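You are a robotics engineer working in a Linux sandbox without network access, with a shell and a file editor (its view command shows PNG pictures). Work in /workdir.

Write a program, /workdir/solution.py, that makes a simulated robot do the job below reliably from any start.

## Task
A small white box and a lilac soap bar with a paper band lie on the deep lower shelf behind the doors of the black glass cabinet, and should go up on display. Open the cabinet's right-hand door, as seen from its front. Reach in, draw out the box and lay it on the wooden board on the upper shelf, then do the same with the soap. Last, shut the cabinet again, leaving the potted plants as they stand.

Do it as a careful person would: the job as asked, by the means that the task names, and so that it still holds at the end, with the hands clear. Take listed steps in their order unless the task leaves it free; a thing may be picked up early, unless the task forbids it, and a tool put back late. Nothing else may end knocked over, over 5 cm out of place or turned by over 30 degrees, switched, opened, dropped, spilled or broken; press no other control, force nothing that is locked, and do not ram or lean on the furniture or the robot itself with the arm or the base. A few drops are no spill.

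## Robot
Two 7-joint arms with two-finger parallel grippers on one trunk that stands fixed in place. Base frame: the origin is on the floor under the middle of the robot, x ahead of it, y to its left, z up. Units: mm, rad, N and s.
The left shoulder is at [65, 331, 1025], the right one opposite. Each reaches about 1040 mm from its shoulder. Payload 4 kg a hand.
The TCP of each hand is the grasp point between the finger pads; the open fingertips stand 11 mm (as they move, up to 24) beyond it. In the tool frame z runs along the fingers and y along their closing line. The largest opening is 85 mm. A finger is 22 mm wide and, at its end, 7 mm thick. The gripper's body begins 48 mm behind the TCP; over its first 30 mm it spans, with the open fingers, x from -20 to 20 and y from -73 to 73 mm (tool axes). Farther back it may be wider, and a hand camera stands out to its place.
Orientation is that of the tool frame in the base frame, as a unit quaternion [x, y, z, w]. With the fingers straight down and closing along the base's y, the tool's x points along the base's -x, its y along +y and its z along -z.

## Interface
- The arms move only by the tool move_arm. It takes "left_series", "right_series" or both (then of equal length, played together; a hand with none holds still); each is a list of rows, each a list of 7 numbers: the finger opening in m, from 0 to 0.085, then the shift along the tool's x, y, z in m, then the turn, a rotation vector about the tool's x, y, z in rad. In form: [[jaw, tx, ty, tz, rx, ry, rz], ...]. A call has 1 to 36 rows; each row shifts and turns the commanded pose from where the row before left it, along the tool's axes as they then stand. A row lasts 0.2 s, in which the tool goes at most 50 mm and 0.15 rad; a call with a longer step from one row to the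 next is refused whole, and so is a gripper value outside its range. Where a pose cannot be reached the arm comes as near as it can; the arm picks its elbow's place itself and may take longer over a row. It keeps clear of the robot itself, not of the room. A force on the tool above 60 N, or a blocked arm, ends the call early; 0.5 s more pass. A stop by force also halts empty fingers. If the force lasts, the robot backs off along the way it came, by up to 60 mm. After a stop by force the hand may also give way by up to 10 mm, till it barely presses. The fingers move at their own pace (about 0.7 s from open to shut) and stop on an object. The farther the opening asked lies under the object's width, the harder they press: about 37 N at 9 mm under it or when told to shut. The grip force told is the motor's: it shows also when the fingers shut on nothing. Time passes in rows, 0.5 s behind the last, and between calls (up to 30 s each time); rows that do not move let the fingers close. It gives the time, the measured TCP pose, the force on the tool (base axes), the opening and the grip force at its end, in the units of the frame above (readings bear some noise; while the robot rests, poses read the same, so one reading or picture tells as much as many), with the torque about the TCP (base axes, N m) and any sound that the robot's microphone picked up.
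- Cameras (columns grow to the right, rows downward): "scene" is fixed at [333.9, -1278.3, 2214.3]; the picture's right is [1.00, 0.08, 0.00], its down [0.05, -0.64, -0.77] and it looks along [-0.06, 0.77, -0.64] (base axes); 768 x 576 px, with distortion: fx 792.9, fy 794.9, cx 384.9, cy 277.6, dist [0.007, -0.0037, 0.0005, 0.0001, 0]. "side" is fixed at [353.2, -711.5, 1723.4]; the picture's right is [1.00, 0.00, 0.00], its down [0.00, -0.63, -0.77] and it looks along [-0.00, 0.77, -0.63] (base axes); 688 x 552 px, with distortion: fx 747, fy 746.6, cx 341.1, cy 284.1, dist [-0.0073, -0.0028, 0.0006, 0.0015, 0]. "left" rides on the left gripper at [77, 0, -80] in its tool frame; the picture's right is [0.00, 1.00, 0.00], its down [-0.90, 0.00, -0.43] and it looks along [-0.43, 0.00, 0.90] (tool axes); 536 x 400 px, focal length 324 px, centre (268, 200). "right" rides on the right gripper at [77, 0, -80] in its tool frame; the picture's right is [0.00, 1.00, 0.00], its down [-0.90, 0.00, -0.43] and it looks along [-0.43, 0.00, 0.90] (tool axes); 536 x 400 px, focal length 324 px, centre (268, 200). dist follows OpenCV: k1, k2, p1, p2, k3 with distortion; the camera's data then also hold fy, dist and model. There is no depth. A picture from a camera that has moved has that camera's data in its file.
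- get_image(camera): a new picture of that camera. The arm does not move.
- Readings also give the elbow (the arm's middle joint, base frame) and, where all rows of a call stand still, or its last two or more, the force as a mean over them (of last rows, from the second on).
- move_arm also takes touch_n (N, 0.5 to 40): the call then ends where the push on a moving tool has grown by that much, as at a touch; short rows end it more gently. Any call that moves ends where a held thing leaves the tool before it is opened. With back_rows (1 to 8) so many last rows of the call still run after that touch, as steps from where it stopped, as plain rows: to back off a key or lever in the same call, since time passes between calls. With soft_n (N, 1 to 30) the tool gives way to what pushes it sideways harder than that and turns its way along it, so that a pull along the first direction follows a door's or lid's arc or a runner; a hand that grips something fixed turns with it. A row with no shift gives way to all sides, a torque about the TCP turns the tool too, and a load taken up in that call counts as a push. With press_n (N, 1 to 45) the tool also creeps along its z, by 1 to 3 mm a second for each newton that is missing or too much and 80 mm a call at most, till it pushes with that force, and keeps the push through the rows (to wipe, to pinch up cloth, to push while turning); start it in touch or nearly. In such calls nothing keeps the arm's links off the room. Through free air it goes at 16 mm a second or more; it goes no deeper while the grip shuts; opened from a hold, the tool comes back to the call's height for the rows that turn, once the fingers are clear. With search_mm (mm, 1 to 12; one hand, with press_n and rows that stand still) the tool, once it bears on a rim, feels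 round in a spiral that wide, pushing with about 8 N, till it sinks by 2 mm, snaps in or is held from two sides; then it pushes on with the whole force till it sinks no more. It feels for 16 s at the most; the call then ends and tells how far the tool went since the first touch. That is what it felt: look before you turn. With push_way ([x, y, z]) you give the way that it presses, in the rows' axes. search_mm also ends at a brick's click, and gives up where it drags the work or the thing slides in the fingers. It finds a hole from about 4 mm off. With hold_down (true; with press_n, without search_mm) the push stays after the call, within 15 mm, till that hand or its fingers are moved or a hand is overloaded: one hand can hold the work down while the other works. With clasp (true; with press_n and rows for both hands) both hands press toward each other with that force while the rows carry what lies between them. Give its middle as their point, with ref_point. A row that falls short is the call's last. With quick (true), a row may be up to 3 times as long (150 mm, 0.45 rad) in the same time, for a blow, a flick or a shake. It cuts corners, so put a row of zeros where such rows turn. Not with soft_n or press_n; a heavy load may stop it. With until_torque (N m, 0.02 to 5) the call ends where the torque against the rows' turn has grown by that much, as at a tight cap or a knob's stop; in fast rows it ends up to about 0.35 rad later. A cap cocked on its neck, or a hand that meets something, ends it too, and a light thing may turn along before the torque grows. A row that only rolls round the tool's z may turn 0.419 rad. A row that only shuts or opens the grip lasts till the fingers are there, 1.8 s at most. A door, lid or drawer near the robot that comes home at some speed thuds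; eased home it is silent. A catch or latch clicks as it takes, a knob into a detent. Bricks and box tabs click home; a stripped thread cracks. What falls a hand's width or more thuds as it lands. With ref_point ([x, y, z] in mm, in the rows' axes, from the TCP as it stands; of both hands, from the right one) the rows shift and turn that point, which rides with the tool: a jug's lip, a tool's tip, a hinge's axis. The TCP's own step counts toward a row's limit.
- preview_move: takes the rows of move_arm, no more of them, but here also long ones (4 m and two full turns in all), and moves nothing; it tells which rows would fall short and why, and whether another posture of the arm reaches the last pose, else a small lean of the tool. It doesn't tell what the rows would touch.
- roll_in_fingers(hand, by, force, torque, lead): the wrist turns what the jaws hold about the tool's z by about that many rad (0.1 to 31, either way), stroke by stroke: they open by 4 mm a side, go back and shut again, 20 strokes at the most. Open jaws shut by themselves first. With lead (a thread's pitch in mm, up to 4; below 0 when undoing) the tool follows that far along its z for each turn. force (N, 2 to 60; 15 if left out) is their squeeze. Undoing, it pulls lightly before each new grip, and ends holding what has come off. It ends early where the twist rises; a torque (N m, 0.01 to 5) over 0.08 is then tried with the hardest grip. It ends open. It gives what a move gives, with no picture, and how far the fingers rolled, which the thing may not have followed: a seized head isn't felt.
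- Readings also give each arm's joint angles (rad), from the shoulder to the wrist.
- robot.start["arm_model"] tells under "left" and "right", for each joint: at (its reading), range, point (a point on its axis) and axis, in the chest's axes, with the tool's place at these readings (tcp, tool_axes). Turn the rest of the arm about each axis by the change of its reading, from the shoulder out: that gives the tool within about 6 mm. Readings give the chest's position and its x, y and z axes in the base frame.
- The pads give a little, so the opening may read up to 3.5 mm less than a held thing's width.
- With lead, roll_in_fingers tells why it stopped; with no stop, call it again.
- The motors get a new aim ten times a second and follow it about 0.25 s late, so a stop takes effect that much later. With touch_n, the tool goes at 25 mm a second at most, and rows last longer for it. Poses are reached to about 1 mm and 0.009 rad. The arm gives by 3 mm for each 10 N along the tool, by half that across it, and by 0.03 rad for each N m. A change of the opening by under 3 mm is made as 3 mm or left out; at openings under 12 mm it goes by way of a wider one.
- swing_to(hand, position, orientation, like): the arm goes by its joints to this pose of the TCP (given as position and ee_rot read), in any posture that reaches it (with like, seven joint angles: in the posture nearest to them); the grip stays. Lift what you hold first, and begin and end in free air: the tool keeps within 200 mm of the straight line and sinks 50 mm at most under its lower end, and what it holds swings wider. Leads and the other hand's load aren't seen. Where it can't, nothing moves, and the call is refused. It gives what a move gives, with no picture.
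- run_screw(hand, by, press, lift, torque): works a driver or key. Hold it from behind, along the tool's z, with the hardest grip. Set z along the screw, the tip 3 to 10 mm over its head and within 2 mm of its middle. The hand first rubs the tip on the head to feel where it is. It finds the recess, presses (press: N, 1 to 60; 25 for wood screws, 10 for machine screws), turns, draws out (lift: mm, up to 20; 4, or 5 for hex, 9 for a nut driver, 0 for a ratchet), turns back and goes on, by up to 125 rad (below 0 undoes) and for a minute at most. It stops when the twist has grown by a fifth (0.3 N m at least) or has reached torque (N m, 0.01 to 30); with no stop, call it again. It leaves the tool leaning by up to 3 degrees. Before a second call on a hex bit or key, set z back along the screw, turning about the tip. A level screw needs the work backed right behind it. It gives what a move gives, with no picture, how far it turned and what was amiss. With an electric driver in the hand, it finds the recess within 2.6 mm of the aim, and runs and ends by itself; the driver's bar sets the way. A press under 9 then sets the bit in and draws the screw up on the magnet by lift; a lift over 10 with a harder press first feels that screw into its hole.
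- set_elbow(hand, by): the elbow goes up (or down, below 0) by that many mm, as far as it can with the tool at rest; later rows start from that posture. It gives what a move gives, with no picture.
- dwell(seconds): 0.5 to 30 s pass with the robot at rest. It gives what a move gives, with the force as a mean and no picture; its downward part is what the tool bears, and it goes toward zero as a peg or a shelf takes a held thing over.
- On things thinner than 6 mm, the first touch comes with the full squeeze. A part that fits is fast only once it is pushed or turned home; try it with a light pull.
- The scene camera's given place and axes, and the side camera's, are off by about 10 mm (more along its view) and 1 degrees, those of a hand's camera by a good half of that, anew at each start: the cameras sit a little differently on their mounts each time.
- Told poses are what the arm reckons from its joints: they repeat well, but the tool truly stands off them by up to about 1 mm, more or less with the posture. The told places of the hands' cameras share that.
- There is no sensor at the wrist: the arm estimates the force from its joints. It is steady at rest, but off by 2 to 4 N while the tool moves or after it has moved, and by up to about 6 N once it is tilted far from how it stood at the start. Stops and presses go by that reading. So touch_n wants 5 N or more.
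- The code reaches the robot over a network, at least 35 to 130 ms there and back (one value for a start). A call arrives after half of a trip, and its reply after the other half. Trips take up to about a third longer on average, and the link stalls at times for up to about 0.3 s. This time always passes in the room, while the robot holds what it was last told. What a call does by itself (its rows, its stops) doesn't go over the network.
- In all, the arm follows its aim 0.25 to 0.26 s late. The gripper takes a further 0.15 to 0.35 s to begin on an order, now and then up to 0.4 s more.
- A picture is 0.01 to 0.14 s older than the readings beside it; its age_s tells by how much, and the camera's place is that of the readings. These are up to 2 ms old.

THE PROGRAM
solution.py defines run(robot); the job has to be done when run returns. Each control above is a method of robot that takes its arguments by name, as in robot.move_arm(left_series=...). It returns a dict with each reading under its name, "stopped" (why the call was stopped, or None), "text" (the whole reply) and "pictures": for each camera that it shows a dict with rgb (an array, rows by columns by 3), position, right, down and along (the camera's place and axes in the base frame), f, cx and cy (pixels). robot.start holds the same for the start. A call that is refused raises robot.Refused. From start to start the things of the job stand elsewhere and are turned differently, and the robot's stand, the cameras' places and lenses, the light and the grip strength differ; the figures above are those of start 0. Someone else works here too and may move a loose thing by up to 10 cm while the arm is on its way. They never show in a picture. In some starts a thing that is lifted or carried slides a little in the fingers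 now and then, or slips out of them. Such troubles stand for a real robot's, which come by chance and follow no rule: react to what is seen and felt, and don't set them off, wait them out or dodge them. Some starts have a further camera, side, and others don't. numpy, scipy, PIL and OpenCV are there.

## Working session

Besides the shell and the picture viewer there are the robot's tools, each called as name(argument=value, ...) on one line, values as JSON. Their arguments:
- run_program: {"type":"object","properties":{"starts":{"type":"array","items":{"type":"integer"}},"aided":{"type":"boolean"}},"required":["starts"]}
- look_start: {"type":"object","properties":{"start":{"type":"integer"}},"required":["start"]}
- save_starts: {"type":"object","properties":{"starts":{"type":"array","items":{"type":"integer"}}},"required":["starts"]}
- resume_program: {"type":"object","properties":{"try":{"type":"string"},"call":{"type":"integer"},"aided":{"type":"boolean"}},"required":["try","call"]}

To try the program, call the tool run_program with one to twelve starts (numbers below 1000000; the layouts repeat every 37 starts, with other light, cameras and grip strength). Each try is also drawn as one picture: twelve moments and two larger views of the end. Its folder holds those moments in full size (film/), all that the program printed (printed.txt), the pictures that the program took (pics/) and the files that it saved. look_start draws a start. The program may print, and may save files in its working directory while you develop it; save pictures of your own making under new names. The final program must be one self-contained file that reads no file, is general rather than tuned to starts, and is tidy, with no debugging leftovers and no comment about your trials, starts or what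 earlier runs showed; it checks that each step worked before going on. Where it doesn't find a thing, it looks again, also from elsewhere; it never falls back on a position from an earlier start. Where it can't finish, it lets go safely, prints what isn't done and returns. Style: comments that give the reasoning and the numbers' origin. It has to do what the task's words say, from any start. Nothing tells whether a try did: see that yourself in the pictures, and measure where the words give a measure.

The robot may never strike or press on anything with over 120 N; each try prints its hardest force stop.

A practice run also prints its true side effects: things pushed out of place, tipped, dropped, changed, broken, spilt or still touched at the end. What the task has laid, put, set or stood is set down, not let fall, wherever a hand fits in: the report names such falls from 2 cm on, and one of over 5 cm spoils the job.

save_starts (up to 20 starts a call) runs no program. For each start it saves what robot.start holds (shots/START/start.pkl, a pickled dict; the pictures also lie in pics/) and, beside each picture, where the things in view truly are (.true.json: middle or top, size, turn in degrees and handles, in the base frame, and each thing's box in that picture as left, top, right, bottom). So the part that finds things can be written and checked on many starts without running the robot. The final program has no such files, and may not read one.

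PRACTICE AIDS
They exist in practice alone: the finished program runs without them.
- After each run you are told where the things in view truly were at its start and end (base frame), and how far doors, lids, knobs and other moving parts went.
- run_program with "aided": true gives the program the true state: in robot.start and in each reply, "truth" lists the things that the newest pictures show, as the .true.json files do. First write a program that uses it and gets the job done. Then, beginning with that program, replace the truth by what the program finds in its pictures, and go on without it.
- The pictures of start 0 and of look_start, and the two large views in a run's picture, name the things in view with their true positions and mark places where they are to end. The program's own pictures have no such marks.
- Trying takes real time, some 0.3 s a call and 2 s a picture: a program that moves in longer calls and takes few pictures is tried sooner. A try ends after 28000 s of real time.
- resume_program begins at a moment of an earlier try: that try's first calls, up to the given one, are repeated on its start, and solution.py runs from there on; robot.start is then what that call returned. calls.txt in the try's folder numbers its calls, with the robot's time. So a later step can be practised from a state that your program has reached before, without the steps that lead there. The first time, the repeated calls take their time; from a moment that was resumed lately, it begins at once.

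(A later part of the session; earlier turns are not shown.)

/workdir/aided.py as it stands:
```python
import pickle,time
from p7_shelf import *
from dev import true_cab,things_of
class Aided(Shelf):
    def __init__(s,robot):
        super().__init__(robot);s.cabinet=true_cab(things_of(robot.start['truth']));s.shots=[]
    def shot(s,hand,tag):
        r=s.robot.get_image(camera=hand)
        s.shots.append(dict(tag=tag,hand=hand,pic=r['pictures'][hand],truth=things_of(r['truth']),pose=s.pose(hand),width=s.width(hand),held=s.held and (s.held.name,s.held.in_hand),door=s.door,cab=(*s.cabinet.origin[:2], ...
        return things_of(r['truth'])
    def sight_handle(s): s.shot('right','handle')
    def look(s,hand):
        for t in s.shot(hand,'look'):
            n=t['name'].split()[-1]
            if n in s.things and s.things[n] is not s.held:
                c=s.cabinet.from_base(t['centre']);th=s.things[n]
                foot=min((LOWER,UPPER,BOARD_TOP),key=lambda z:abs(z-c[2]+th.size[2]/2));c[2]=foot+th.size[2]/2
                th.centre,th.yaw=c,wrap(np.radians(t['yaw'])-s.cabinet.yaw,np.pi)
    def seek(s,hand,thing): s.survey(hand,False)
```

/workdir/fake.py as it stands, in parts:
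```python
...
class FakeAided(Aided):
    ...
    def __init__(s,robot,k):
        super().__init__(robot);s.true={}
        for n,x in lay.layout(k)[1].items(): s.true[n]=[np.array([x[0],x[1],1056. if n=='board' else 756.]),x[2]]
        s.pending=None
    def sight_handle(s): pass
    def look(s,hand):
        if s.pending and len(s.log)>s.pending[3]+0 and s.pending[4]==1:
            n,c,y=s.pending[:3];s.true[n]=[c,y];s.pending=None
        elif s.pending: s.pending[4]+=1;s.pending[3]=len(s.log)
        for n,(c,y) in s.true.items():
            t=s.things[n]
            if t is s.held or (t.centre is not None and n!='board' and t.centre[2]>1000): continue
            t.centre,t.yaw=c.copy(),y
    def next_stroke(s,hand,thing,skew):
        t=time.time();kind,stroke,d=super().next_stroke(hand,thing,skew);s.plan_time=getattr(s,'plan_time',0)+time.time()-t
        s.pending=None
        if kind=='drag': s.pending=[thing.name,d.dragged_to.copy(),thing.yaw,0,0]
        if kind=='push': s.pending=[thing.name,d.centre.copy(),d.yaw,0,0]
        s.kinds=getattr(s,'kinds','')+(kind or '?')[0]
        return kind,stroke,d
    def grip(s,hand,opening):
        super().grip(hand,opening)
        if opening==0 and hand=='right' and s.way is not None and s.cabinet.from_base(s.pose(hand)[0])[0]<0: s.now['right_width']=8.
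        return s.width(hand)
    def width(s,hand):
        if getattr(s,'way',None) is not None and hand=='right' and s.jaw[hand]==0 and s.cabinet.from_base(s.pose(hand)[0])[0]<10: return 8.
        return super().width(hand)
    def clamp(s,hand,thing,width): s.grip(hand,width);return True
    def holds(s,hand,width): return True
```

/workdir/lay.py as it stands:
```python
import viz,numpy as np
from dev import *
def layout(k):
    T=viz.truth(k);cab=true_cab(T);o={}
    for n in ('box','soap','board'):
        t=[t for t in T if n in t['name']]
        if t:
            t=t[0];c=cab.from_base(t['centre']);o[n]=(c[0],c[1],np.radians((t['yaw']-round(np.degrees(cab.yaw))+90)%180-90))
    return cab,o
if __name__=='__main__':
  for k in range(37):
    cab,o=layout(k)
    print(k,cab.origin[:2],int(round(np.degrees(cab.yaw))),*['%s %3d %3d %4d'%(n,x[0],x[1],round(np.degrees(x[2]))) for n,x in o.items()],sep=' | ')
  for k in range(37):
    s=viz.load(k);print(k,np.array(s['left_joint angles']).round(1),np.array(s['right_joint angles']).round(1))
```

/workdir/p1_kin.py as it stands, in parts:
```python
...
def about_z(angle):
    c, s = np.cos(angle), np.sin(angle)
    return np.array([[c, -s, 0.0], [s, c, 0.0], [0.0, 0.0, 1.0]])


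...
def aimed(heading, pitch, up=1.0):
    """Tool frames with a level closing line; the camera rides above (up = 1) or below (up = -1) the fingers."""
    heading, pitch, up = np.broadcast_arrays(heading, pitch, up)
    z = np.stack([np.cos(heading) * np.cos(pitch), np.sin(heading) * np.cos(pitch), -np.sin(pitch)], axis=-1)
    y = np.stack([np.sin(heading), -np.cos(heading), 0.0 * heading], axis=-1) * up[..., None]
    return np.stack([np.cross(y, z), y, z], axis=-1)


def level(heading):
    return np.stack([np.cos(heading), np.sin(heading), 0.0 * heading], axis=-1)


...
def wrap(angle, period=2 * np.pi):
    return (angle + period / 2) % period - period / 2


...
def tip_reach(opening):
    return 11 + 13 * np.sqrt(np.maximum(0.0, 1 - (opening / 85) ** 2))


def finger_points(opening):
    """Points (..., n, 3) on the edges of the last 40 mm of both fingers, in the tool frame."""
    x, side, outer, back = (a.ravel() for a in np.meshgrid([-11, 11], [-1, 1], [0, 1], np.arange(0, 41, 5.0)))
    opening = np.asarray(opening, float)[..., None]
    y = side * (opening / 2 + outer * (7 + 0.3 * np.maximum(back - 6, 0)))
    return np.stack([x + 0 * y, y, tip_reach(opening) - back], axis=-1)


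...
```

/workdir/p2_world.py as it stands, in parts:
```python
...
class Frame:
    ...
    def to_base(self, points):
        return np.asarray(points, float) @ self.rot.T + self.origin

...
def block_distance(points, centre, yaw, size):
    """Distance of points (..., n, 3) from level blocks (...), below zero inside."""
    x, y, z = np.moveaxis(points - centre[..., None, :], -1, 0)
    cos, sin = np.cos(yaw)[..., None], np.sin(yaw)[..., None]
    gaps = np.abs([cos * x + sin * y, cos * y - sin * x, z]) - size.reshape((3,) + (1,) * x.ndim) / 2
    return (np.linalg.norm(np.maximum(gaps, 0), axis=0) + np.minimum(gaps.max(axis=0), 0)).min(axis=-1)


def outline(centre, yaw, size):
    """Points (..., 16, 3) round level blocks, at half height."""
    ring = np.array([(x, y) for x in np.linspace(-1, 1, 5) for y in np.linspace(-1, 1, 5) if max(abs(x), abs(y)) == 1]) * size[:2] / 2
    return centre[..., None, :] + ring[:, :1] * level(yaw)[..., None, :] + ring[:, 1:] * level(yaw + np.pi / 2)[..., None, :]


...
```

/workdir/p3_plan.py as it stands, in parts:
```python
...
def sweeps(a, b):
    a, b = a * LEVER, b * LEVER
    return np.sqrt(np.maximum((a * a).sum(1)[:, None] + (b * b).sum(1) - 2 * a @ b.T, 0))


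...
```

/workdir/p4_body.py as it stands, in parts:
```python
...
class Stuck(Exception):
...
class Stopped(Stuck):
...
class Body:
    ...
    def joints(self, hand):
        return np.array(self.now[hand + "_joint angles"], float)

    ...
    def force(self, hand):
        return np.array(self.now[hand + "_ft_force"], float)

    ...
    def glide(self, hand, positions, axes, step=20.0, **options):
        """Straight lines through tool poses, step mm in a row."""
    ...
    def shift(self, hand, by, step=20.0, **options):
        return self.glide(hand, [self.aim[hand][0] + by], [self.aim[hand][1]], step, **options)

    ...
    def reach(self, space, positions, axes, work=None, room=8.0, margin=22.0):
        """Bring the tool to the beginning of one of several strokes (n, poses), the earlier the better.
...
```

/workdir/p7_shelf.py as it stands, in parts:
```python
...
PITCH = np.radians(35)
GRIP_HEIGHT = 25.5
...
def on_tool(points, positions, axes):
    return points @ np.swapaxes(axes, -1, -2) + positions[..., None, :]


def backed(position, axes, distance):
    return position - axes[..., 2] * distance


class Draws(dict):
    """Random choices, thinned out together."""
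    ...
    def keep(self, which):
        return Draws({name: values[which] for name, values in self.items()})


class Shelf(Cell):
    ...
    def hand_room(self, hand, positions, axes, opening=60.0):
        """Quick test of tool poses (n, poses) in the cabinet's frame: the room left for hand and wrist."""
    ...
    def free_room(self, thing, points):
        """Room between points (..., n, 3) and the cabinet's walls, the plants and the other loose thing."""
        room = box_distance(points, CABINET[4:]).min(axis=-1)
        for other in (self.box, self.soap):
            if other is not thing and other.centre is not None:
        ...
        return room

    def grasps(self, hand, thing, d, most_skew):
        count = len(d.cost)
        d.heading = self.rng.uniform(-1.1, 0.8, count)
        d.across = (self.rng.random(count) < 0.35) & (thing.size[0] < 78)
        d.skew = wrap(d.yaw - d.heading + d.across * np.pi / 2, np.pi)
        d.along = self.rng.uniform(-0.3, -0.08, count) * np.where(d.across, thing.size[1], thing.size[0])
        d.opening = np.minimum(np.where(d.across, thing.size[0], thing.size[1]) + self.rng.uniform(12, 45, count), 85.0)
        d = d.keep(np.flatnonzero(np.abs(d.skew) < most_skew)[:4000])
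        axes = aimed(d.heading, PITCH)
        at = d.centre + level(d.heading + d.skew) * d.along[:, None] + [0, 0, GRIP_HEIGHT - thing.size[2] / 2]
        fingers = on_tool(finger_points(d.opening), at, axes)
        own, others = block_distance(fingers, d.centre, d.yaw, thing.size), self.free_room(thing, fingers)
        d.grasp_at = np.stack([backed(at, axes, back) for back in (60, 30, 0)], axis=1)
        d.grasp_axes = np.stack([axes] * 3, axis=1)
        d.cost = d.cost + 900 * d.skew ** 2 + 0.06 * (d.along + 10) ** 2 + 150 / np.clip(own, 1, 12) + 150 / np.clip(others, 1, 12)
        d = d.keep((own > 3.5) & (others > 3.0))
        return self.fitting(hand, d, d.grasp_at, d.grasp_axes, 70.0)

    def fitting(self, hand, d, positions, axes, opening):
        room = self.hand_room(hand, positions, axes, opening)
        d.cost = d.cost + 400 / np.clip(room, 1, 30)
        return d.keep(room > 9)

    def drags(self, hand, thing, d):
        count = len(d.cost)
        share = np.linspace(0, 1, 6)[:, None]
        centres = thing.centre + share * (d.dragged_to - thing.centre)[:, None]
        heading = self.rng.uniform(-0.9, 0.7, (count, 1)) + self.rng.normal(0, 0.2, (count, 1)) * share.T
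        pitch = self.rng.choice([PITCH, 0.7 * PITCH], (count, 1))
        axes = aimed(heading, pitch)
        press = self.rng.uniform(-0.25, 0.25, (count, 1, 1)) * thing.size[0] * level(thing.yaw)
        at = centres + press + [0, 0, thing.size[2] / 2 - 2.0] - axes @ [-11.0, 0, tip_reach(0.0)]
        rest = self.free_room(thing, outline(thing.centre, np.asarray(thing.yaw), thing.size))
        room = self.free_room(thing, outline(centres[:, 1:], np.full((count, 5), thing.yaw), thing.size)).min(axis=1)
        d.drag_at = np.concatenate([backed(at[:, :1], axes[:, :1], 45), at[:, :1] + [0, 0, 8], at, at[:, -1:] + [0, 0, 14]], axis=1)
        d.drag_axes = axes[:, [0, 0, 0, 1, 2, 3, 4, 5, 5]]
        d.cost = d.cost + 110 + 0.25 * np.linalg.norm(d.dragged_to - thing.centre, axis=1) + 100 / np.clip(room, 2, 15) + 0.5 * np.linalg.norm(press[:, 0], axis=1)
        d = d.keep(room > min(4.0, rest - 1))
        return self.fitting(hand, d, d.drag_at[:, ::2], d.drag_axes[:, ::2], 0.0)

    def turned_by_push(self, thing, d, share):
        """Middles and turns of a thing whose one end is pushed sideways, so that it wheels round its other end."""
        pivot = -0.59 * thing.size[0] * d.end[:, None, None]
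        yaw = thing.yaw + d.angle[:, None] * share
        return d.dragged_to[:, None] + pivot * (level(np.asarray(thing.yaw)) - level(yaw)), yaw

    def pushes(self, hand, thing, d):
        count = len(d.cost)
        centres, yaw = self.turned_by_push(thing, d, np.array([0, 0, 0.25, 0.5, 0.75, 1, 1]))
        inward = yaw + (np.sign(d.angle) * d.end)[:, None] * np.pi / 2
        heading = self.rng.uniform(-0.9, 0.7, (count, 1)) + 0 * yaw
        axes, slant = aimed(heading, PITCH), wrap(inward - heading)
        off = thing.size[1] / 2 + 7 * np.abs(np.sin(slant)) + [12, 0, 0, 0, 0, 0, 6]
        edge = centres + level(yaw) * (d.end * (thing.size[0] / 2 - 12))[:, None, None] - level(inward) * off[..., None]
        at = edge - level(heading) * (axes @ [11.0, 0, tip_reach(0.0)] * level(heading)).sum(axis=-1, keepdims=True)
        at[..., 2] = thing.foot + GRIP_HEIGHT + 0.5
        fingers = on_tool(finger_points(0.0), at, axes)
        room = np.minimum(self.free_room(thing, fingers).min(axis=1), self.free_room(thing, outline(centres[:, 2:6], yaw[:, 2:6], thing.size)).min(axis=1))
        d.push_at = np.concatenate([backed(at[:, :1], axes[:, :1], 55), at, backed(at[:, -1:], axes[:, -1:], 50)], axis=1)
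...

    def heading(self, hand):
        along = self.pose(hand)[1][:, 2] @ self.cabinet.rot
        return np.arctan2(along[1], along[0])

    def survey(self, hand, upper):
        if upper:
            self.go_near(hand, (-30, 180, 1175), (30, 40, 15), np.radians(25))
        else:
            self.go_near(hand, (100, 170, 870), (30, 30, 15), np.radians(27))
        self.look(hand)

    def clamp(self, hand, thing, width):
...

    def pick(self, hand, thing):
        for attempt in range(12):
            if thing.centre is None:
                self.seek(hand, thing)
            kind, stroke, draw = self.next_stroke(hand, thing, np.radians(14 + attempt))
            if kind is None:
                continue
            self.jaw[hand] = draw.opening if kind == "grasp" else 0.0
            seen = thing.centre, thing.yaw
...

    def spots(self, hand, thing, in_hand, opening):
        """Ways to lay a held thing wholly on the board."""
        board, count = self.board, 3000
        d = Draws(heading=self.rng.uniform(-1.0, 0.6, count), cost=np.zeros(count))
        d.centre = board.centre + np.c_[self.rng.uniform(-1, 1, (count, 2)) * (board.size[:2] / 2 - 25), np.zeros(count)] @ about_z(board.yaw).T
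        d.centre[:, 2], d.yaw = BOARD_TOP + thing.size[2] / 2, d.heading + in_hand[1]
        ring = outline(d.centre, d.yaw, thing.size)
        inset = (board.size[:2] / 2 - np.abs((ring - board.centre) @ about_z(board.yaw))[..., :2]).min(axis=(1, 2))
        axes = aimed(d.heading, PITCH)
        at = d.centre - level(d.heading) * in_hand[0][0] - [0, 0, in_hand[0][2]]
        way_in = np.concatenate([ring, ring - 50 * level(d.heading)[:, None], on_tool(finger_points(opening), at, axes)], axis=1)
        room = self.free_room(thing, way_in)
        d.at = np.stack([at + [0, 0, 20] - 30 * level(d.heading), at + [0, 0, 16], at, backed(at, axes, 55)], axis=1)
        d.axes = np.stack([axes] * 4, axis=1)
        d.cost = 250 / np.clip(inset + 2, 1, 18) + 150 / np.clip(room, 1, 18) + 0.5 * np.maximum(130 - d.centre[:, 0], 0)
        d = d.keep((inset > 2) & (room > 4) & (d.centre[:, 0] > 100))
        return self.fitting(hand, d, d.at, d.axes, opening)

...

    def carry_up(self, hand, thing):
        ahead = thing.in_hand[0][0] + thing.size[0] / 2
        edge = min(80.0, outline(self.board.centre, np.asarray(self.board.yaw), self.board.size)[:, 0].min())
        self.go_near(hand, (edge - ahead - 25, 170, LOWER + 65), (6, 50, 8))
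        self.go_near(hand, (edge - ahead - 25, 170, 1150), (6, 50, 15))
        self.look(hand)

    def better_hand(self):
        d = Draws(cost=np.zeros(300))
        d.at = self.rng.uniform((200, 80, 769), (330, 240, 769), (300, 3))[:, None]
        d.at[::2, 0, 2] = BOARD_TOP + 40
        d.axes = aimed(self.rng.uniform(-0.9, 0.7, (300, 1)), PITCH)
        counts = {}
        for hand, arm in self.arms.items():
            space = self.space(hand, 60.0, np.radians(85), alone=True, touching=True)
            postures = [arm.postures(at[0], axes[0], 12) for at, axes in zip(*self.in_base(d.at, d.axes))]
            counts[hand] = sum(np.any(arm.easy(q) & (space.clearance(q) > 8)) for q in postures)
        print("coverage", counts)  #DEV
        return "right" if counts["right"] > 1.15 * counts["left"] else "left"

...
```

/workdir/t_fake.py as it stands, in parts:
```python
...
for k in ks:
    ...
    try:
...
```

```bash
cd /workdir && cp p7_shelf.py tmp/p7_old.py && python3 - <<'E'
s=open('p7_shelf.py').read()
a=s.index("    def grasps(");b=s.index("    def heading(self")
s=s[:a]+'''    def fitting(self, hand, d, positions, axes, opening):
        room = self.hand_room(hand, positions, axes, opening)
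        d.cost = d.cost + 400 / np.clip(room, 1, 30)
        return d.keep(room > 9)

    def headings(self, spots):
        """Random headings for tool positions (n, 3) that put the wrist, 255 mm behind, into the doorway."""
        wrist = self.rng.uniform(55, 280 + 0.6 * np.maximum(260 - spots[:, 0], 0))
        return np.arcsin(np.clip((spots[:, 1] - wrist) / 255, -0.9, 0.9))

    def grasps(self, hand, thing, d, most_skew):
        count = len(d.cost)
        d.across = (self.rng.random(count) < 0.35) & (thing.size[0] < 78)
        d.skew = self.rng.uniform(-most_skew, most_skew, count)
        d.heading = wrap(d.yaw - d.skew + d.across * np.pi / 2, np.pi)
        d.along = self.rng.uniform(-0.3, -0.08, count) * np.where(d.across, thing.size[1], thing.size[0])
        d.opening = np.minimum(np.where(d.across, thing.size[0], thing.size[1]) + self.rng.uniform(12, 40, count), 85.0)
        d = d.keep(np.flatnonzero(np.abs(d.centre[:, 1] - 255 * np.sin(d.heading) - 210) < 170)[:4000])
        axes = aimed(d.heading, PITCH)
        at = d.centre + level(d.heading + d.skew) * d.along[:, None] + [0, 0, GRIP_HEIGHT - thing.size[2] / 2]
        fingers = on_tool(finger_points(d.opening), at, axes)
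        own, others = block_distance(fingers, d.centre, d.yaw, thing.size), self.free_room(thing, fingers)
        d.grasp_at = np.stack([at + [0, 0, 22] - 45 * level(d.heading), backed(at, axes, 25), at, at + [0, 0, 12]], axis=1)
        d.grasp_axes = np.stack([axes] * 4, axis=1)
        d.cost = d.cost + 2000 * d.skew ** 2 + 0.06 * (d.along + 10) ** 2 + 200 / np.clip(own, 1, 12) + 150 / np.clip(others, 1, 12)
        d = d.keep((own > 3.5) & (others > 3.0))
        return self.fitting(hand, d, d.grasp_at, d.grasp_axes, 70.0)

    def drags(self, hand, thing, count=12000):
        """Strokes that press both fingertips on a thing's top and slide it, turning it as the hand turns."""
        d, share = Draws(cost=np.zeros(count)), np.linspace(0, 1, 6)
        spot = np.c_[self.rng.uniform((110 if thing.foot < UPPER - 5 else 140, 55), (330, 260), (count, 2)), np.full(count, thing.centre[2])]
        d.centre = thing.centre + (spot - thing.centre) * np.sqrt(self.rng.uniform(0.03, 1, (count, 1)))
        bend = self.rng.normal(0, 30, (count, 1, 3)) * [1, 1, 0] * (4 * share * (1 - share))[:, None]
        centres = thing.centre + share[:, None] * (d.centre - thing.centre)[:, None] + bend
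        length = np.linalg.norm(np.diff(centres, axis=1), axis=2).sum(axis=1)
        first = self.headings(centres[:, 0])
        slant = np.abs(level(first - thing.yaw)[:, :2]) + 1e-6
        lever = np.minimum(((thing.size[1::-1] / 2 - [6.5, 9.0]) / slant).min(axis=1), 32.0)
        most = 3.5e-4 * lever * length
        angle = np.clip(self.headings(d.centre) - first, -most, most)
        d.yaw, d.spread = wrap(thing.yaw + angle, np.pi), 2 * lever - 7
        axes = aimed(first[:, None] + angle[:, None] * share, self.rng.choice([PITCH, 0.75 * PITCH], (count, 1)))
        tips = np.c_[np.full(count, -11.0), np.zeros(count), tip_reach(d.spread)]
        at = centres + [0, 0, thing.size[2] / 2 - 3.0] - np.einsum("nkij,nj->nki", axes, tips)
        rest = self.free_room(thing, outline(thing.centre, np.asarray(thing.yaw), thing.size))
        rooms = self.free_room(thing, outline(centres[:, 1:], thing.yaw + angle[:, None] * share[1:], thing.size))
        d.drag_at = np.concatenate([at[:, :1] + [0, 0, 18] - 30 * level(first)[:, None], at[:, :1] + [0, 0, 9], at, at[:, -1:] + [0, 0, 14]], axis=1)
        d.drag_axes = axes[:, [0, 0, 0, 1, 2, 3, 4, 5, 5]]
        d.cost = 110 + 0.2 * length + 30 * np.abs(angle) + 100 / np.clip(rooms.min(axis=1), 2, 15) + 200 / np.clip(rooms[:, -1], 2, 30)
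        d = d.keep(np.flatnonzero((rooms.min(axis=1) > min(4.0, rest - 1)) & (centres[..., 0].min(axis=1) > min(90, thing.centre[0] - 1)))[:6000])
        return self.fitting(hand, d, d.drag_at[:, ::2], d.drag_axes[:, ::2], 40.0)

    def in_base(self, positions, axes):
        return self.cabinet.to_base(positions), self.cabinet.rot @ axes

    def doable(self, hand, d, kinds):
        """Of the draws, the cheapest whose strokes the arm can do: (cost, first kind, draw), or None."""
        found, order = [], np.argsort(d.cost)
        for k in order[np.unique(np.geomspace(1, len(order), 60).astype(int) - 1)] if len(order) else ():
            if len(found) > 3 or found and d.cost[k] > min(f[0] for f in found):
                break
            here, way = self.joints(hand)[None], 0.0
            for kind in kinds:
                space = self.space(hand, d.opening[k] if kind == "grasp" else d.spread[k], touching=True)
                entries = self.entries(space, *self.in_base(d[kind + "_at"][k], d[kind + "_axes"][k]), 7.0)
                if len(entries) < 2:
                    break
                way += 0.02 * sweeps(entries, here).min() + 30 / len(entries)
            else:
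                found.append((d.cost[k] + way, kinds[0], d.keep(k)))
        return min(found, key=lambda f: f[0], default=None)

    def next_stroke(self, hand, thing, most_skew):
        """A grasp; else a drag that leads to one; else a drag that turns the thing toward one."""
        d = Draws(cost=np.zeros(4000), centre=np.tile(thing.centre, (4000, 1)), yaw=np.full(4000, thing.yaw))
        plans = [self.doable(hand, self.grasps(hand, thing, d, most_skew), ["grasp"])]
        if not plans[0] or plans[0][0] > 190:
            d = self.drags(hand, thing)
            plans.append(self.doable(hand, self.grasps(hand, thing, d.keep(np.tile(np.arange(len(d.cost)), 3)), 0.03), ["drag", "grasp"]))
            if not any(plans):
                d.cost = d.cost + 600 * np.abs(wrap(d.yaw, np.pi / (2 if thing.size[0] < 78 else 1))) + 0.5 * np.linalg.norm(d.centre[:, :2] - [170, 170], axis=1)
                plans.append(self.doable(hand, d, ["drag"]))
        print("  plans", [p and round(p[0]) for p in plans])  #DEV
        return min(filter(None, plans), key=lambda plan: plan[0], default=(0, None, None))[1:]

    def clear_way(self, hand, thing):
        """A drag that takes the other loose thing away from this one and from the room in front of it."""
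        other = self.soap if thing is self.box else self.box
        if other.centre is None or abs(other.foot - thing.foot) > 20 or other.foot > UPPER + 5:
            return other, None
        d = self.drags(hand, other)
        lane = thing.centre + np.linspace(0, 1, 5)[:, None] * (np.r_[100, 170, thing.centre[2]] - thing.centre)
        d.cost = d.cost - 2 * np.minimum(np.linalg.norm(d.centre[:, None] - lane, axis=2).min(axis=1), 140)
        plan = self.doable(hand, d, ["drag"])
        return other, plan and plan[2]

    def go_near(self, hand, spots, spread, pitch=PITCH):
        """Take the tool, pointing in, through places (u, v, z) of the cabinet's frame, give or take a spread."""
        d = Draws(off=self.rng.uniform(-1, 1, (600, 3)), heading=self.rng.uniform(-1.0, 0.7, (600, 1)))
        d.at, d.axes = spots + (d.off * spread)[:, None], aimed(d.heading + np.zeros(len(spots)), pitch)
        d.cost = 8 * (d.off ** 2).sum(axis=1) + 20 * np.abs(d.heading[:, 0] - self.heading(hand) / 2)
        d = self.fitting(hand, d, d.at, d.axes, self.jaw[hand])
        d = d.keep(np.argsort(d.cost)[np.unique(np.geomspace(1, len(d.cost), 20).astype(int) - 1)]) if len(d.cost) else d
        positions, axes = self.in_base(d.at, d.axes)
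        k = self.reach(self.space(hand), positions, axes, room=12.0) if len(d.cost) else None
        if k is not None and len(spots) > 1 and self.glide(hand, positions[k, 1:], axes[k, 1:], 30):
            raise Stopped(f"the {hand} arm was stopped on its way")
        return k is not None

'''+s[b:]
a=s.index("    def survey(");b=s.index("    def clamp(")
s=s[:a]+'''    def survey(self, hand, upper):
        spot, pitch = ((-30, 180, 1175), 25) if upper else ((90, 170, 860), 27)
        if not self.go_near(hand, np.array([spot]), (30, 40, 15), np.radians(pitch)):
            raise Stuck("the hand finds no way into the cabinet")
        self.look(hand)

'''+s[b:]
a=s.index("    def pick(");b=s.index("    def spots(")
s=s[:a]+'''    def approach(self, hand, thing, positions, axes, opening):
        """Go to a stroke's beginning and look again. Gives the stroke, fitted to what is seen now, or None."""
        self.jaw[hand] = opening
        centre, yaw = thing.centre, thing.yaw
        if self.reach(self.space(hand), *self.in_base(positions[None], axes[None]), self.space(hand, touching=True), 6.0) is None:
            return None
        self.grip(hand, opening)
        self.look(hand)
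        if thing.centre is None or np.linalg.norm(thing.centre - centre) > 6 or abs(wrap(thing.yaw - yaw, np.pi)) > 0.08:
            return None
        swing = about_z(0.5 * wrap(thing.yaw - yaw, np.pi))
        return self.in_base((positions - centre) @ swing.T + thing.centre, swing @ axes)

    def drag(self, hand, thing, draw):
        print("  drag", thing.name, thing.centre.round(), round(np.degrees(thing.yaw)), "to", draw.centre.round(), round(np.degrees(draw.yaw)), "spread", draw.spread.round())  #DEV
        stroke = self.approach(hand, thing, draw.drag_at, draw.drag_axes, draw.spread)
        if stroke:
            positions, axes = stroke
            if not self.glide(hand, positions[1:2], axes[1:2], 8, touch_n=7):
                self.glide(hand, positions[2:8], axes[2:8], 8, loaded=True)
            print("   pressing", self.force(hand))  #DEV
            self.shift(hand, [0, 0, 16] - 12 * level(self.heading(hand) + self.cabinet.yaw), 10)
            self.look(hand)
            print("   now", thing.centre, np.degrees(thing.yaw))  #DEV

    def grasp(self, hand, thing, draw):
        print("  grasp", thing.name, thing.centre.round(), round(np.degrees(thing.yaw)), "heading %.0f skew %.0f along %.0f open %.0f" % (np.degrees(draw.heading), np.degrees(draw.skew), draw.along, draw.opening), "across" * int(draw.across))  #DEV
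        stroke = self.approach(hand, thing, draw.grasp_at, draw.grasp_axes, draw.opening)
        if stroke:
            positions, axes = stroke
            width = thing.size[0 if draw.across else 1]
            if not self.glide(hand, positions[1:3], axes[1:3], 8, touch_n=7) and self.clamp(hand, thing, width):
                thing.in_hand = np.array([-draw.along, 0, thing.size[2] / 2 - GRIP_HEIGHT]), -draw.across * np.pi / 2
                if not self.shift(hand, [0, 0, 14], 8) and self.holds(hand, width):
                    self.held, thing.held_width = thing, width
                    return True
            self.grip(hand, draw.opening)
            self.glide(hand, positions[:1], axes[:1])
            self.look(hand)
        return False

    def pick(self, hand, thing):
        for attempt in range(14):
            if thing.centre is None:
                self.seek(hand, thing)
            kind, draw = self.next_stroke(hand, thing, np.radians(6 + attempt / 2))
            if kind == "grasp":
                if self.grasp(hand, thing, draw):
                    return
            elif kind == "drag" and attempt % 5 < 4:
                self.drag(hand, thing, draw)
            else:
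                other, draw = self.clear_way(hand, thing)
                if draw:
                    self.drag(hand, other, draw)
        raise Stuck(f"the {thing.name} could not be gripped")

'''+s[b:]
a=s.index("    def carry_up(");b=s.index("    def better_hand(")
s=s[:a]+'''    def carry_up(self, hand, thing):
        ahead = thing.in_hand[0][0] + thing.size[0] / 2
        edge = min(44.0, outline(self.board.centre, np.asarray(self.board.yaw), self.board.size)[:, 0].min())
        u = edge - ahead - 25
        spots = np.array([(u, 170, LOWER + 75), (u, 170, 900), (u, 170, 1000), (u, 170, 1135)])
        if not self.go_near(hand, spots, (6, 70, 8)) and not self.go_near(hand, spots[-1:], (6, 70, 8)):
            raise Stuck(f"no way up with the {thing.name}")
        self.look(hand)

'''+s[b:]
open('p7_shelf.py','w').write(s)

s=open('fake.py').read()
a=s.index("        s.pending=None\n    def sight");b=s.index("    def grip(s,hand")
s=s[:a]+'''    def sight_handle(s): pass
    def look(s,hand):
        for n,(c,y) in s.true.items():
            t=s.things[n]
            if t is s.held or (t.centre is not None and n!='board' and t.centre[2]>1000): continue
            t.centre,t.yaw=c.copy(),y
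    def approach(s,hand,thing,*a):
        r=super().approach(hand,thing,*a)
        if r is None: s.kinds+='!'
        elif s.pending: s.true[thing.name]=s.pending
        return r
    def drag(s,hand,thing,d):
        s.kinds=getattr(s,'kinds','')+('d' if thing is s.wanted else 'X');s.pending=[d.centre+np.r_[s.rng.normal(0,3,2),0],d.yaw+s.rng.normal(0,.06)]
        super().drag(hand,thing,d);s.pending=None
    def grasp(s,hand,thing,d):
        s.kinds=getattr(s,'kinds','')+'g';s.pending=None
        return super().grasp(hand,thing,d)
    def next_stroke(s,hand,thing,skew):
        t=time.time();kind,d=super().next_stroke(hand,thing,skew);s.plan_time=getattr(s,'plan_time',0)+time.time()-t;s.wanted=thing
        if not kind: s.kinds=getattr(s,'kinds','')+'?'
        return kind,d
'''+s[b:]
open('fake.py','w').write(s)
E
cat > allfake.sh <<'E'
export OMP_NUM_THREADS=1
timeout 570 python3 t_fake.py $(seq 0 2 36) > tmp/fa.txt 2>&1 & timeout 570 python3 t_fake.py $(seq 1 2 36) > tmp/fb.txt 2>&1; wait; cat tmp/fa.txt tmp/fb.txt | sort -n | cut -c1-150
E
sed -i "s/,\[l for l in o.split.*,flush=True)/,flush=True)/" t_fake.py; bash allfake.sh
```

```text
                                                                                 ^^^^^^^^^^^^
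                                                                                 ^^^^^^^^^^^^
                                                                                 ^^^^^^^^^^^^
                                                                                 ^^^^^^^^^^^^
                                                                                 ^^^^^^^^^^^^
                                                                                 ^^^^^^^^^^^^
                                                                                 ^^^^^^^^^^^^
                                                                                 ^^^^^^^^^^^^
                                                                                 ^^^^^^^^^^^^
                                                                                 ^^^^^^^^^^^^
                                                                                 ^^^^^^^^^^^^
                                                                                 ^^^^^^^^^^^^
                                                                                 ^^^^^^^^^^^^
                                                                                 ^^^^^^^^^^^^
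                                                                                 ^^^^^^^^^^^^
                                                                                 ^^^^^^^^^^^^
                                                                                 ^^^^^^^^^^^^
                                                                                 ^^^^^^^^^^^^
                                                                                 ^^^^^^^^^^^^
                                                                                 ^^^^^^^^^^^^
                                                                                 ^^^^^^^^^^^^
                                                                                 ^^^^^^^^^^^^
                                                                                 ^^^^^^^^^^^^
                                                                                 ^^^^^^^^^^^^
                                                                                 ^^^^^^^^^^^^
                                                                                 ^^^^^^^^^^^^
                                                                                 ^^^^^^^^^^^^
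                                                                                 ^^^^^^^^^^^^
                                                                                 ^^^^^^^^^^^^
                                                                                 ^^^^^^^^^^^^
                                                                                 ^^^^^^^^^^^^
                                                                                 ^^^^^^^^^^^^
                                                                                 ^^^^^^^^^^^^
                                                                                 ^^^^^^^^^^^^
                                                                                 ^^^^^^^^^^^^
                                                                              ~~~~~^^
                                                                              ~~~~~^^
                                                                              ~~~~~^^
                                                                              ~~~~~^^
                                                                              ~~~~~^^
                                                                              ~~~~~^^
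                                                                              ~~~~~^^
                                                                              ~~~~~^^
                                                                              ~~~~~^^
                                                                              ~~~~~^^
                                                                              ~~~~~^^
                                                                              ~~~~~^^
                                                                              ~~~~~^^
                                                                              ~~~~~^^
                                                                              ~~~~~^^
                                                                              ~~~~~^^
                                                                              ~~~~~^^
                                                                              ~~~~~^^
                                                                              ~~~~~^^
                                                                              ~~~~~^^
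                                                                              ~~~~~^^
                                                                              ~~~~~^^
                                                                              ~~~~~^^
                                                                              ~~~~~^^
                                                                              ~~~~~^^
                                                                              ~~~~~^^
                                                                              ~~~~~^^
                                                                              ~~~~~^^
                                                                              ~~~~~^^
                                                                              ~~~~~^^
                                                                              ~~~~~^^
                                                                              ~~~~~^^
                                                                              ~~~~~^^
                                                                              ~~~~~^^
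                                                                              ~~~~~^^
           ~~~~~~~~~~~~~^^^^^^^^^^^^^^
           ~~~~~~~~~~~~~^^^^^^^^^^^^^^
           ~~~~~~~~~~~~~^^^^^^^^^^^^^^
           ~~~~~~~~~~~~~^^^^^^^^^^^^^^
           ~~~~~~~~~~~~~^^^^^^^^^^^^^^
           ~~~~~~~~~~~~~^^^^^^^^^^^^^^
           ~~~~~~~~~~~~~^^^^^^^^^^^^^^
           ~~~~~~~~~~~~~^^^^^^^^^^^^^^
           ~~~~~~~~~~~~~^^^^^^^^^^^^^^
           ~~~~~~~~~~~~~^^^^^^^^^^^^^^
           ~~~~~~~~~~~~~^^^^^^^^^^^^^^
           ~~~~~~~~~~~~~^^^^^^^^^^^^^^
           ~~~~~~~~~~~~~^^^^^^^^^^^^^^
           ~~~~~~~~~~~~~^^^^^^^^^^^^^^
           ~~~~~~~~~~~~~^^^^^^^^^^^^^^
           ~~~~~~~~~~~~~^^^^^^^^^^^^^^
           ~~~~~~~~~~~~~^^^^^^^^^^^^^^
           ~~~~~~~~~~~~~^^^^^^^^^^^^^^
           ~~~~~~~~~~~~~^^^^^^^^^^^^^^
           ~~~~~~~~~~~~~^^^^^^^^^^^^^^
           ~~~~~~~~~~~~~^^^^^^^^^^^^^^
           ~~~~~~~~~~~~~^^^^^^^^^^^^^^
           ~~~~~~~~~~~~~^^^^^^^^^^^^^^
           ~~~~~~~~~~~~~^^^^^^^^^^^^^^
           ~~~~~~~~~~~~~^^^^^^^^^^^^^^
           ~~~~~~~~~~~~~^^^^^^^^^^^^^^
           ~~~~~~~~~~~~~^^^^^^^^^^^^^^
           ~~~~~~~~~~~~~^^^^^^^^^^^^^^
           ~~~~~~~~~~~~~^^^^^^^^^^^^^^
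           ~~~~~~~~~~~~~^^^^^^^^^^^^^^
           ~~~~~~~~~~~~~^^^^^^^^^^^^^^
           ~~~~~~~~~~~~~^^^^^^^^^^^^^^
           ~~~~~~~~~~~~~^^^^^^^^^^^^^^
           ~~~~~~~~~~~~~^^^^^^^^^^^^^^
           ~~~~~~~~~~~~~^^^^^^^^^^^^^^
       ~~~~~~~~~~^^^^^^^^^^^^^^^^^^^
       ~~~~~~~~~~^^^^^^^^^^^^^^^^^^^
       ~~~~~~~~~~^^^^^^^^^^^^^^^^^^^
       ~~~~~~~~~~^^^^^^^^^^^^^^^^^^^
       ~~~~~~~~~~^^^^^^^^^^^^^^^^^^^
       ~~~~~~~~~~^^^^^^^^^^^^^^^^^^^
       ~~~~~~~~~~^^^^^^^^^^^^^^^^^^^
       ~~~~~~~~~~^^^^^^^^^^^^^^^^^^^
       ~~~~~~~~~~^^^^^^^^^^^^^^^^^^^
       ~~~~~~~~~~^^^^^^^^^^^^^^^^^^^
       ~~~~~~~~~~^^^^^^^^^^^^^^^^^^^
       ~~~~~~~~~~^^^^^^^^^^^^^^^^^^^
       ~~~~~~~~~~^^^^^^^^^^^^^^^^^^^
       ~~~~~~~~~~^^^^^^^^^^^^^^^^^^^
       ~~~~~~~~~~^^^^^^^^^^^^^^^^^^^
       ~~~~~~~~~~^^^^^^^^^^^^^^^^^^^
       ~~~~~~~~~~^^^^^^^^^^^^^^^^^^^
       ~~~~~~~~~~^^^^^^^^^^^^^^^^^^^
       ~~~~~~~~~~^^^^^^^^^^^^^^^^^^^
       ~~~~~~~~~~^^^^^^^^^^^^^^^^^^^
       ~~~~~~~~~~^^^^^^^^^^^^^^^^^^^
       ~~~~~~~~~~^^^^^^^^^^^^^^^^^^^
       ~~~~~~~~~~^^^^^^^^^^^^^^^^^^^
       ~~~~~~~~~~^^^^^^^^^^^^^^^^^^^
       ~~~~~~~~~~^^^^^^^^^^^^^^^^^^^
       ~~~~~~~~~~^^^^^^^^^^^^^^^^^^^
       ~~~~~~~~~~^^^^^^^^^^^^^^^^^^^
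       ~~~~~~~~~~^^^^^^^^^^^^^^^^^^^
       ~~~~~~~~~~^^^^^^^^^^^^^^^^^^^
       ~~~~~~~~~~^^^^^^^^^^^^^^^^^^^
       ~~~~~~~~~~^^^^^^^^^^^^^^^^^^^
       ~~~~~~~~~~^^^^^^^^^^^^^^^^^^^
       ~~~~~~~~~~^^^^^^^^^^^^^^^^^^^
       ~~~~~~~~~~^^^^^^^^^^^^^^^^^^^
       ~~~~~~~~~~^^^^^^^^^^^^^^^^^^^
    if self.grasp(hand, thing, draw):
    if self.grasp(hand, thing, draw):
    if self.grasp(hand, thing, draw):
    if self.grasp(hand, thing, draw):
    if self.grasp(hand, thing, draw):
    if self.grasp(hand, thing, draw):
    if self.grasp(hand, thing, draw):
    if self.grasp(hand, thing, draw):
    if self.grasp(hand, thing, draw):
    if self.grasp(hand, thing, draw):
    if self.grasp(hand, thing, draw):
    if self.grasp(hand, thing, draw):
    if self.grasp(hand, thing, draw):
    if self.grasp(hand, thing, draw):
    if self.grasp(hand, thing, draw):
    if self.grasp(hand, thing, draw):
    if self.grasp(hand, thing, draw):
    if self.grasp(hand, thing, draw):
    if self.grasp(hand, thing, draw):
    if self.grasp(hand, thing, draw):
    if self.grasp(hand, thing, draw):
    if self.grasp(hand, thing, draw):
    if self.grasp(hand, thing, draw):
    if self.grasp(hand, thing, draw):
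    if self.grasp(hand, thing, draw):
    if self.grasp(hand, thing, draw):
    if self.grasp(hand, thing, draw):
    if self.grasp(hand, thing, draw):
    if self.grasp(hand, thing, draw):
    if self.grasp(hand, thing, draw):
    if self.grasp(hand, thing, draw):
    if self.grasp(hand, thing, draw):
    if self.grasp(hand, thing, draw):
    if self.grasp(hand, thing, draw):
    if self.grasp(hand, thing, draw):
    return super().grasp(hand,thing,d)
    return super().grasp(hand,thing,d)
    return super().grasp(hand,thing,d)
    return super().grasp(hand,thing,d)
    return super().grasp(hand,thing,d)
    return super().grasp(hand,thing,d)
    return super().grasp(hand,thing,d)
    return super().grasp(hand,thing,d)
    return super().grasp(hand,thing,d)
    return super().grasp(hand,thing,d)
    return super().grasp(hand,thing,d)
    return super().grasp(hand,thing,d)
    return super().grasp(hand,thing,d)
    return super().grasp(hand,thing,d)
    return super().grasp(hand,thing,d)
    return super().grasp(hand,thing,d)
    return super().grasp(hand,thing,d)
    return super().grasp(hand,thing,d)
    return super().grasp(hand,thing,d)
    return super().grasp(hand,thing,d)
    return super().grasp(hand,thing,d)
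    return super().grasp(hand,thing,d)
    return super().grasp(hand,thing,d)
    return super().grasp(hand,thing,d)
    return super().grasp(hand,thing,d)
    return super().grasp(hand,thing,d)
    return super().grasp(hand,thing,d)
    return super().grasp(hand,thing,d)
    return super().grasp(hand,thing,d)
    return super().grasp(hand,thing,d)
    return super().grasp(hand,thing,d)
    return super().grasp(hand,thing,d)
    return super().grasp(hand,thing,d)
    return super().grasp(hand,thing,d)
    return super().grasp(hand,thing,d)
    self.pick(hand, thing)
    self.pick(hand, thing)
    self.pick(hand, thing)
    self.pick(hand, thing)
    self.pick(hand, thing)
    self.pick(hand, thing)
    self.pick(hand, thing)
    self.pick(hand, thing)
    self.pick(hand, thing)
    self.pick(hand, thing)
    self.pick(hand, thing)
    self.pick(hand, thing)
    self.pick(hand, thing)
    self.pick(hand, thing)
    self.pick(hand, thing)
    self.pick(hand, thing)
    self.pick(hand, thing)
    self.pick(hand, thing)
    self.pick(hand, thing)
    self.pick(hand, thing)
    self.pick(hand, thing)
    self.pick(hand, thing)
    self.pick(hand, thing)
    self.pick(hand, thing)
    self.pick(hand, thing)
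    self.pick(hand, thing)
    self.pick(hand, thing)
    self.pick(hand, thing)
    self.pick(hand, thing)
    self.pick(hand, thing)
    self.pick(hand, thing)
    self.pick(hand, thing)
    self.pick(hand, thing)
    self.pick(hand, thing)
    self.pick(hand, thing)
    thing.in_hand = np.array([-draw.along, 0, thing.size[2] / 2 - GRIP_HEIGHT]), -draw.across * np.pi / 2
    thing.in_hand = np.array([-draw.along, 0, thing.size[2] / 2 - GRIP_HEIGHT]), -draw.across * np.pi / 2
    thing.in_hand = np.array([-draw.along, 0, thing.size[2] / 2 - GRIP_HEIGHT]), -draw.across * np.pi / 2
    thing.in_hand = np.array([-draw.along, 0, thing.size[2] / 2 - GRIP_HEIGHT]), -draw.across * np.pi / 2
    thing.in_hand = np.array([-draw.along, 0, thing.size[2] / 2 - GRIP_HEIGHT]), -draw.across * np.pi / 2
    thing.in_hand = np.array([-draw.along, 0, thing.size[2] / 2 - GRIP_HEIGHT]), -draw.across * np.pi / 2
    thing.in_hand = np.array([-draw.along, 0, thing.size[2] / 2 - GRIP_HEIGHT]), -draw.across * np.pi / 2
    thing.in_hand = np.array([-draw.along, 0, thing.size[2] / 2 - GRIP_HEIGHT]), -draw.across * np.pi / 2
    thing.in_hand = np.array([-draw.along, 0, thing.size[2] / 2 - GRIP_HEIGHT]), -draw.across * np.pi / 2
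    thing.in_hand = np.array([-draw.along, 0, thing.size[2] / 2 - GRIP_HEIGHT]), -draw.across * np.pi / 2
    thing.in_hand = np.array([-draw.along, 0, thing.size[2] / 2 - GRIP_HEIGHT]), -draw.across * np.pi / 2
    thing.in_hand = np.array([-draw.along, 0, thing.size[2] / 2 - GRIP_HEIGHT]), -draw.across * np.pi / 2
    thing.in_hand = np.array([-draw.along, 0, thing.size[2] / 2 - GRIP_HEIGHT]), -draw.across * np.pi / 2
    thing.in_hand = np.array([-draw.along, 0, thing.size[2] / 2 - GRIP_HEIGHT]), -draw.across * np.pi / 2
    thing.in_hand = np.array([-draw.along, 0, thing.size[2] / 2 - GRIP_HEIGHT]), -draw.across * np.pi / 2
    thing.in_hand = np.array([-draw.along, 0, thing.size[2] / 2 - GRIP_HEIGHT]), -draw.across * np.pi / 2
    thing.in_hand = np.array([-draw.along, 0, thing.size[2] / 2 - GRIP_HEIGHT]), -draw.across * np.pi / 2
    thing.in_hand = np.array([-draw.along, 0, thing.size[2] / 2 - GRIP_HEIGHT]), -draw.across * np.pi / 2
    thing.in_hand = np.array([-draw.along, 0, thing.size[2] / 2 - GRIP_HEIGHT]), -draw.across * np.pi / 2
    thing.in_hand = np.array([-draw.along, 0, thing.size[2] / 2 - GRIP_HEIGHT]), -draw.across * np.pi / 2
    thing.in_hand = np.array([-draw.along, 0, thing.size[2] / 2 - GRIP_HEIGHT]), -draw.across * np.pi / 2
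    thing.in_hand = np.array([-draw.along, 0, thing.size[2] / 2 - GRIP_HEIGHT]), -draw.across * np.pi / 2
    thing.in_hand = np.array([-draw.along, 0, thing.size[2] / 2 - GRIP_HEIGHT]), -draw.across * np.pi / 2
< truncated lines 269-387 >
...orkdir/p7_shelf.py", line 234, in grasp
  File "/workdir/p7_shelf.py", line 234, in grasp
  File "/workdir/p7_shelf.py", line 234, in grasp
  File "/workdir/p7_shelf.py", line 234, in grasp
  File "/workdir/p7_shelf.py", line 234, in grasp
  File "/workdir/p7_shelf.py", line 234, in grasp
  File "/workdir/p7_shelf.py", line 234, in grasp
  File "/workdir/p7_shelf.py", line 234, in grasp
  File "/workdir/p7_shelf.py", line 234, in grasp
  File "/workdir/p7_shelf.py", line 234, in grasp
  File "/workdir/p7_shelf.py", line 234, in grasp
  File "/workdir/p7_shelf.py", line 234, in grasp
  File "/workdir/p7_shelf.py", line 234, in grasp
  File "/workdir/p7_shelf.py", line 234, in grasp
  File "/workdir/p7_shelf.py", line 234, in grasp
  File "/workdir/p7_shelf.py", line 234, in grasp
  File "/workdir/p7_shelf.py", line 234, in grasp
  File "/workdir/p7_shelf.py", line 234, in grasp
  File "/workdir/p7_shelf.py", line 234, in grasp
  File "/workdir/p7_shelf.py", line 234, in grasp
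  File "/workdir/p7_shelf.py", line 234, in grasp
  File "/workdir/p7_shelf.py", line 234, in grasp
  File "/workdir/p7_shelf.py", line 234, in grasp
  File "/workdir/p7_shelf.py", line 234, in grasp
  File "/workdir/p7_shelf.py", line 234, in grasp
  File "/workdir/p7_shelf.py", line 234, in grasp
  File "/workdir/p7_shelf.py", line 234, in grasp
  File "/workdir/p7_shelf.py", line 234, in grasp
  File "/workdir/p7_shelf.py", line 234, in grasp
  File "/workdir/p7_shelf.py", line 234, in grasp
  File "/workdir/p7_shelf.py", line 234, in grasp
  File "/workdir/p7_shelf.py", line 234, in grasp
  File "/workdir/p7_shelf.py", line 234, in grasp
  File "/workdir/p7_shelf.py", line 234, in grasp
  File "/workdir/p7_shelf.py", line 249, in pick
  File "/workdir/p7_shelf.py", line 249, in pick
  File "/workdir/p7_shelf.py", line 249, in pick
  File "/workdir/p7_shelf.py", line 249, in pick
  File "/workdir/p7_shelf.py", line 249, in pick
  File "/workdir/p7_shelf.py", line 249, in pick
  File "/workdir/p7_shelf.py", line 249, in pick
  File "/workdir/p7_shelf.py", line 249, in pick
  File "/workdir/p7_shelf.py", line 249, in pick
  File "/workdir/p7_shelf.py", line 249, in pick
  File "/workdir/p7_shelf.py", line 249, in pick
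  File "/workdir/p7_shelf.py", line 249, in pick
  File "/workdir/p7_shelf.py", line 249, in pick
  File "/workdir/p7_shelf.py", line 249, in pick
  File "/workdir/p7_shelf.py", line 249, in pick
  File "/workdir/p7_shelf.py", line 249, in pick
  File "/workdir/p7_shelf.py", line 249, in pick
  File "/workdir/p7_shelf.py", line 249, in pick
  File "/workdir/p7_shelf.py", line 249, in pick
  File "/workdir/p7_shelf.py", line 249, in pick
  File "/workdir/p7_shelf.py", line 249, in pick
  File "/workdir/p7_shelf.py", line 249, in pick
  File "/workdir/p7_shelf.py", line 249, in pick
  File "/workdir/p7_shelf.py", line 249, in pick
  File "/workdir/p7_shelf.py", line 249, in pick
  File "/workdir/p7_shelf.py", line 249, in pick
  File "/workdir/p7_shelf.py", line 249, in pick
  File "/workdir/p7_shelf.py", line 249, in pick
  File "/workdir/p7_shelf.py", line 249, in pick
  File "/workdir/p7_shelf.py", line 249, in pick
  File "/workdir/p7_shelf.py", line 249, in pick
  File "/workdir/p7_shelf.py", line 249, in pick
  File "/workdir/p7_shelf.py", line 249, in pick
  File "/workdir/p7_shelf.py", line 249, in pick
  File "/workdir/p7_shelf.py", line 249, in pick
  File "/workdir/p7_shelf.py", line 334, in job
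  File "/workdir/p7_shelf.py", line 334, in job
  File "/workdir/p7_shelf.py", line 334, in job
  File "/workdir/p7_shelf.py", line 334, in job
  File "/workdir/p7_shelf.py", line 334, in job
  File "/workdir/p7_shelf.py", line 334, in job
  File "/workdir/p7_shelf.py", line 334, in job
  File "/workdir/p7_shelf.py", line 334, in job
  File "/workdir/p7_shelf.py", line 334, in job
  File "/workdir/p7_shelf.py", line 334, in job
  File "/workdir/p7_shelf.py", line 334, in job
  File "/workdir/p7_shelf.py", line 334, in job
  File "/workdir/p7_shelf.py", line 334, in job
  File "/workdir/p7_shelf.py", line 334, in job
  File "/workdir/p7_shelf.py", line 334, in job
  File "/workdir/p7_shelf.py", line 334, in job
  File "/workdir/p7_shelf.py", line 334, in job
  File "/workdir/p7_shelf.py", line 334, in job
  File "/workdir/p7_shelf.py", line 334, in job
  File "/workdir/p7_shelf.py", line 334, in job
  File "/workdir/p7_shelf.py", line 334, in job
  File "/workdir/p7_shelf.py", line 334, in job
  File "/workdir/p7_shelf.py", line 334, in job
  File "/workdir/p7_shelf.py", line 334, in job
  File "/workdir/p7_shelf.py", line 334, in job
  File "/workdir/p7_shelf.py", line 334, in job
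  File "/workdir/p7_shelf.py", line 334, in job
  File "/workdir/p7_shelf.py", line 334, in job
  File "/workdir/p7_shelf.py", line 334, in job
  File "/workdir/p7_shelf.py", line 334, in job
  File "/workdir/p7_shelf.py", line 334, in job
  File "/workdir/p7_shelf.py", line 334, in job
  File "/workdir/p7_shelf.py", line 334, in job
  File "/workdir/p7_shelf.py", line 334, in job
  File "/workdir/p7_shelf.py", line 334, in job
  File "/workdir/t_fake.py", line 6, in <module>
  File "/workdir/t_fake.py", line 6, in <module>
  File "/workdir/t_fake.py", line 6, in <module>
  File "/workdir/t_fake.py", line 6, in <module>
  File "/workdir/t_fake.py", line 6, in <module>
  File "/workdir/t_fake.py", line 6, in <module>
  File "/workdir/t_fake.py", line 6, in <module>
  File "/workdir/t_fake.py", line 6, in <module>
  File "/workdir/t_fake.py", line 6, in <module>
  File "/workdir/t_fake.py", line 6, in <module>
  File "/workdir/t_fake.py", line 6, in <module>
  File "/workdir/t_fake.py", line 6, in <module>
  File "/workdir/t_fake.py", line 6, in <module>
  File "/workdir/t_fake.py", line 6, in <module>
  File "/workdir/t_fake.py", line 6, in <module>
  File "/workdir/t_fake.py", line 6, in <module>
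  File "/workdir/t_fake.py", line 6, in <module>
  File "/workdir/t_fake.py", line 6, in <module>
  File "/workdir/t_fake.py", line 6, in <module>
  File "/workdir/t_fake.py", line 6, in <module>
  File "/workdir/t_fake.py", line 6, in <module>
  File "/workdir/t_fake.py", line 6, in <module>
  File "/workdir/t_fake.py", line 6, in <module>
  File "/workdir/t_fake.py", line 6, in <module>
  File "/workdir/t_fake.py", line 6, in <module>
  File "/workdir/t_fake.py", line 6, in <module>
  File "/workdir/t_fake.py", line 6, in <module>
  File "/workdir/t_fake.py", line 6, in <module>
  File "/workdir/t_fake.py", line 6, in <module>
  File "/workdir/t_fake.py", line 6, in <module>
  File "/workdir/t_fake.py", line 6, in <module>
  File "/workdir/t_fake.py", line 6, in <module>
  File "/workdir/t_fake.py", line 6, in <module>
  File "/workdir/t_fake.py", line 6, in <module>
  File "/workdir/t_fake.py", line 6, in <module>
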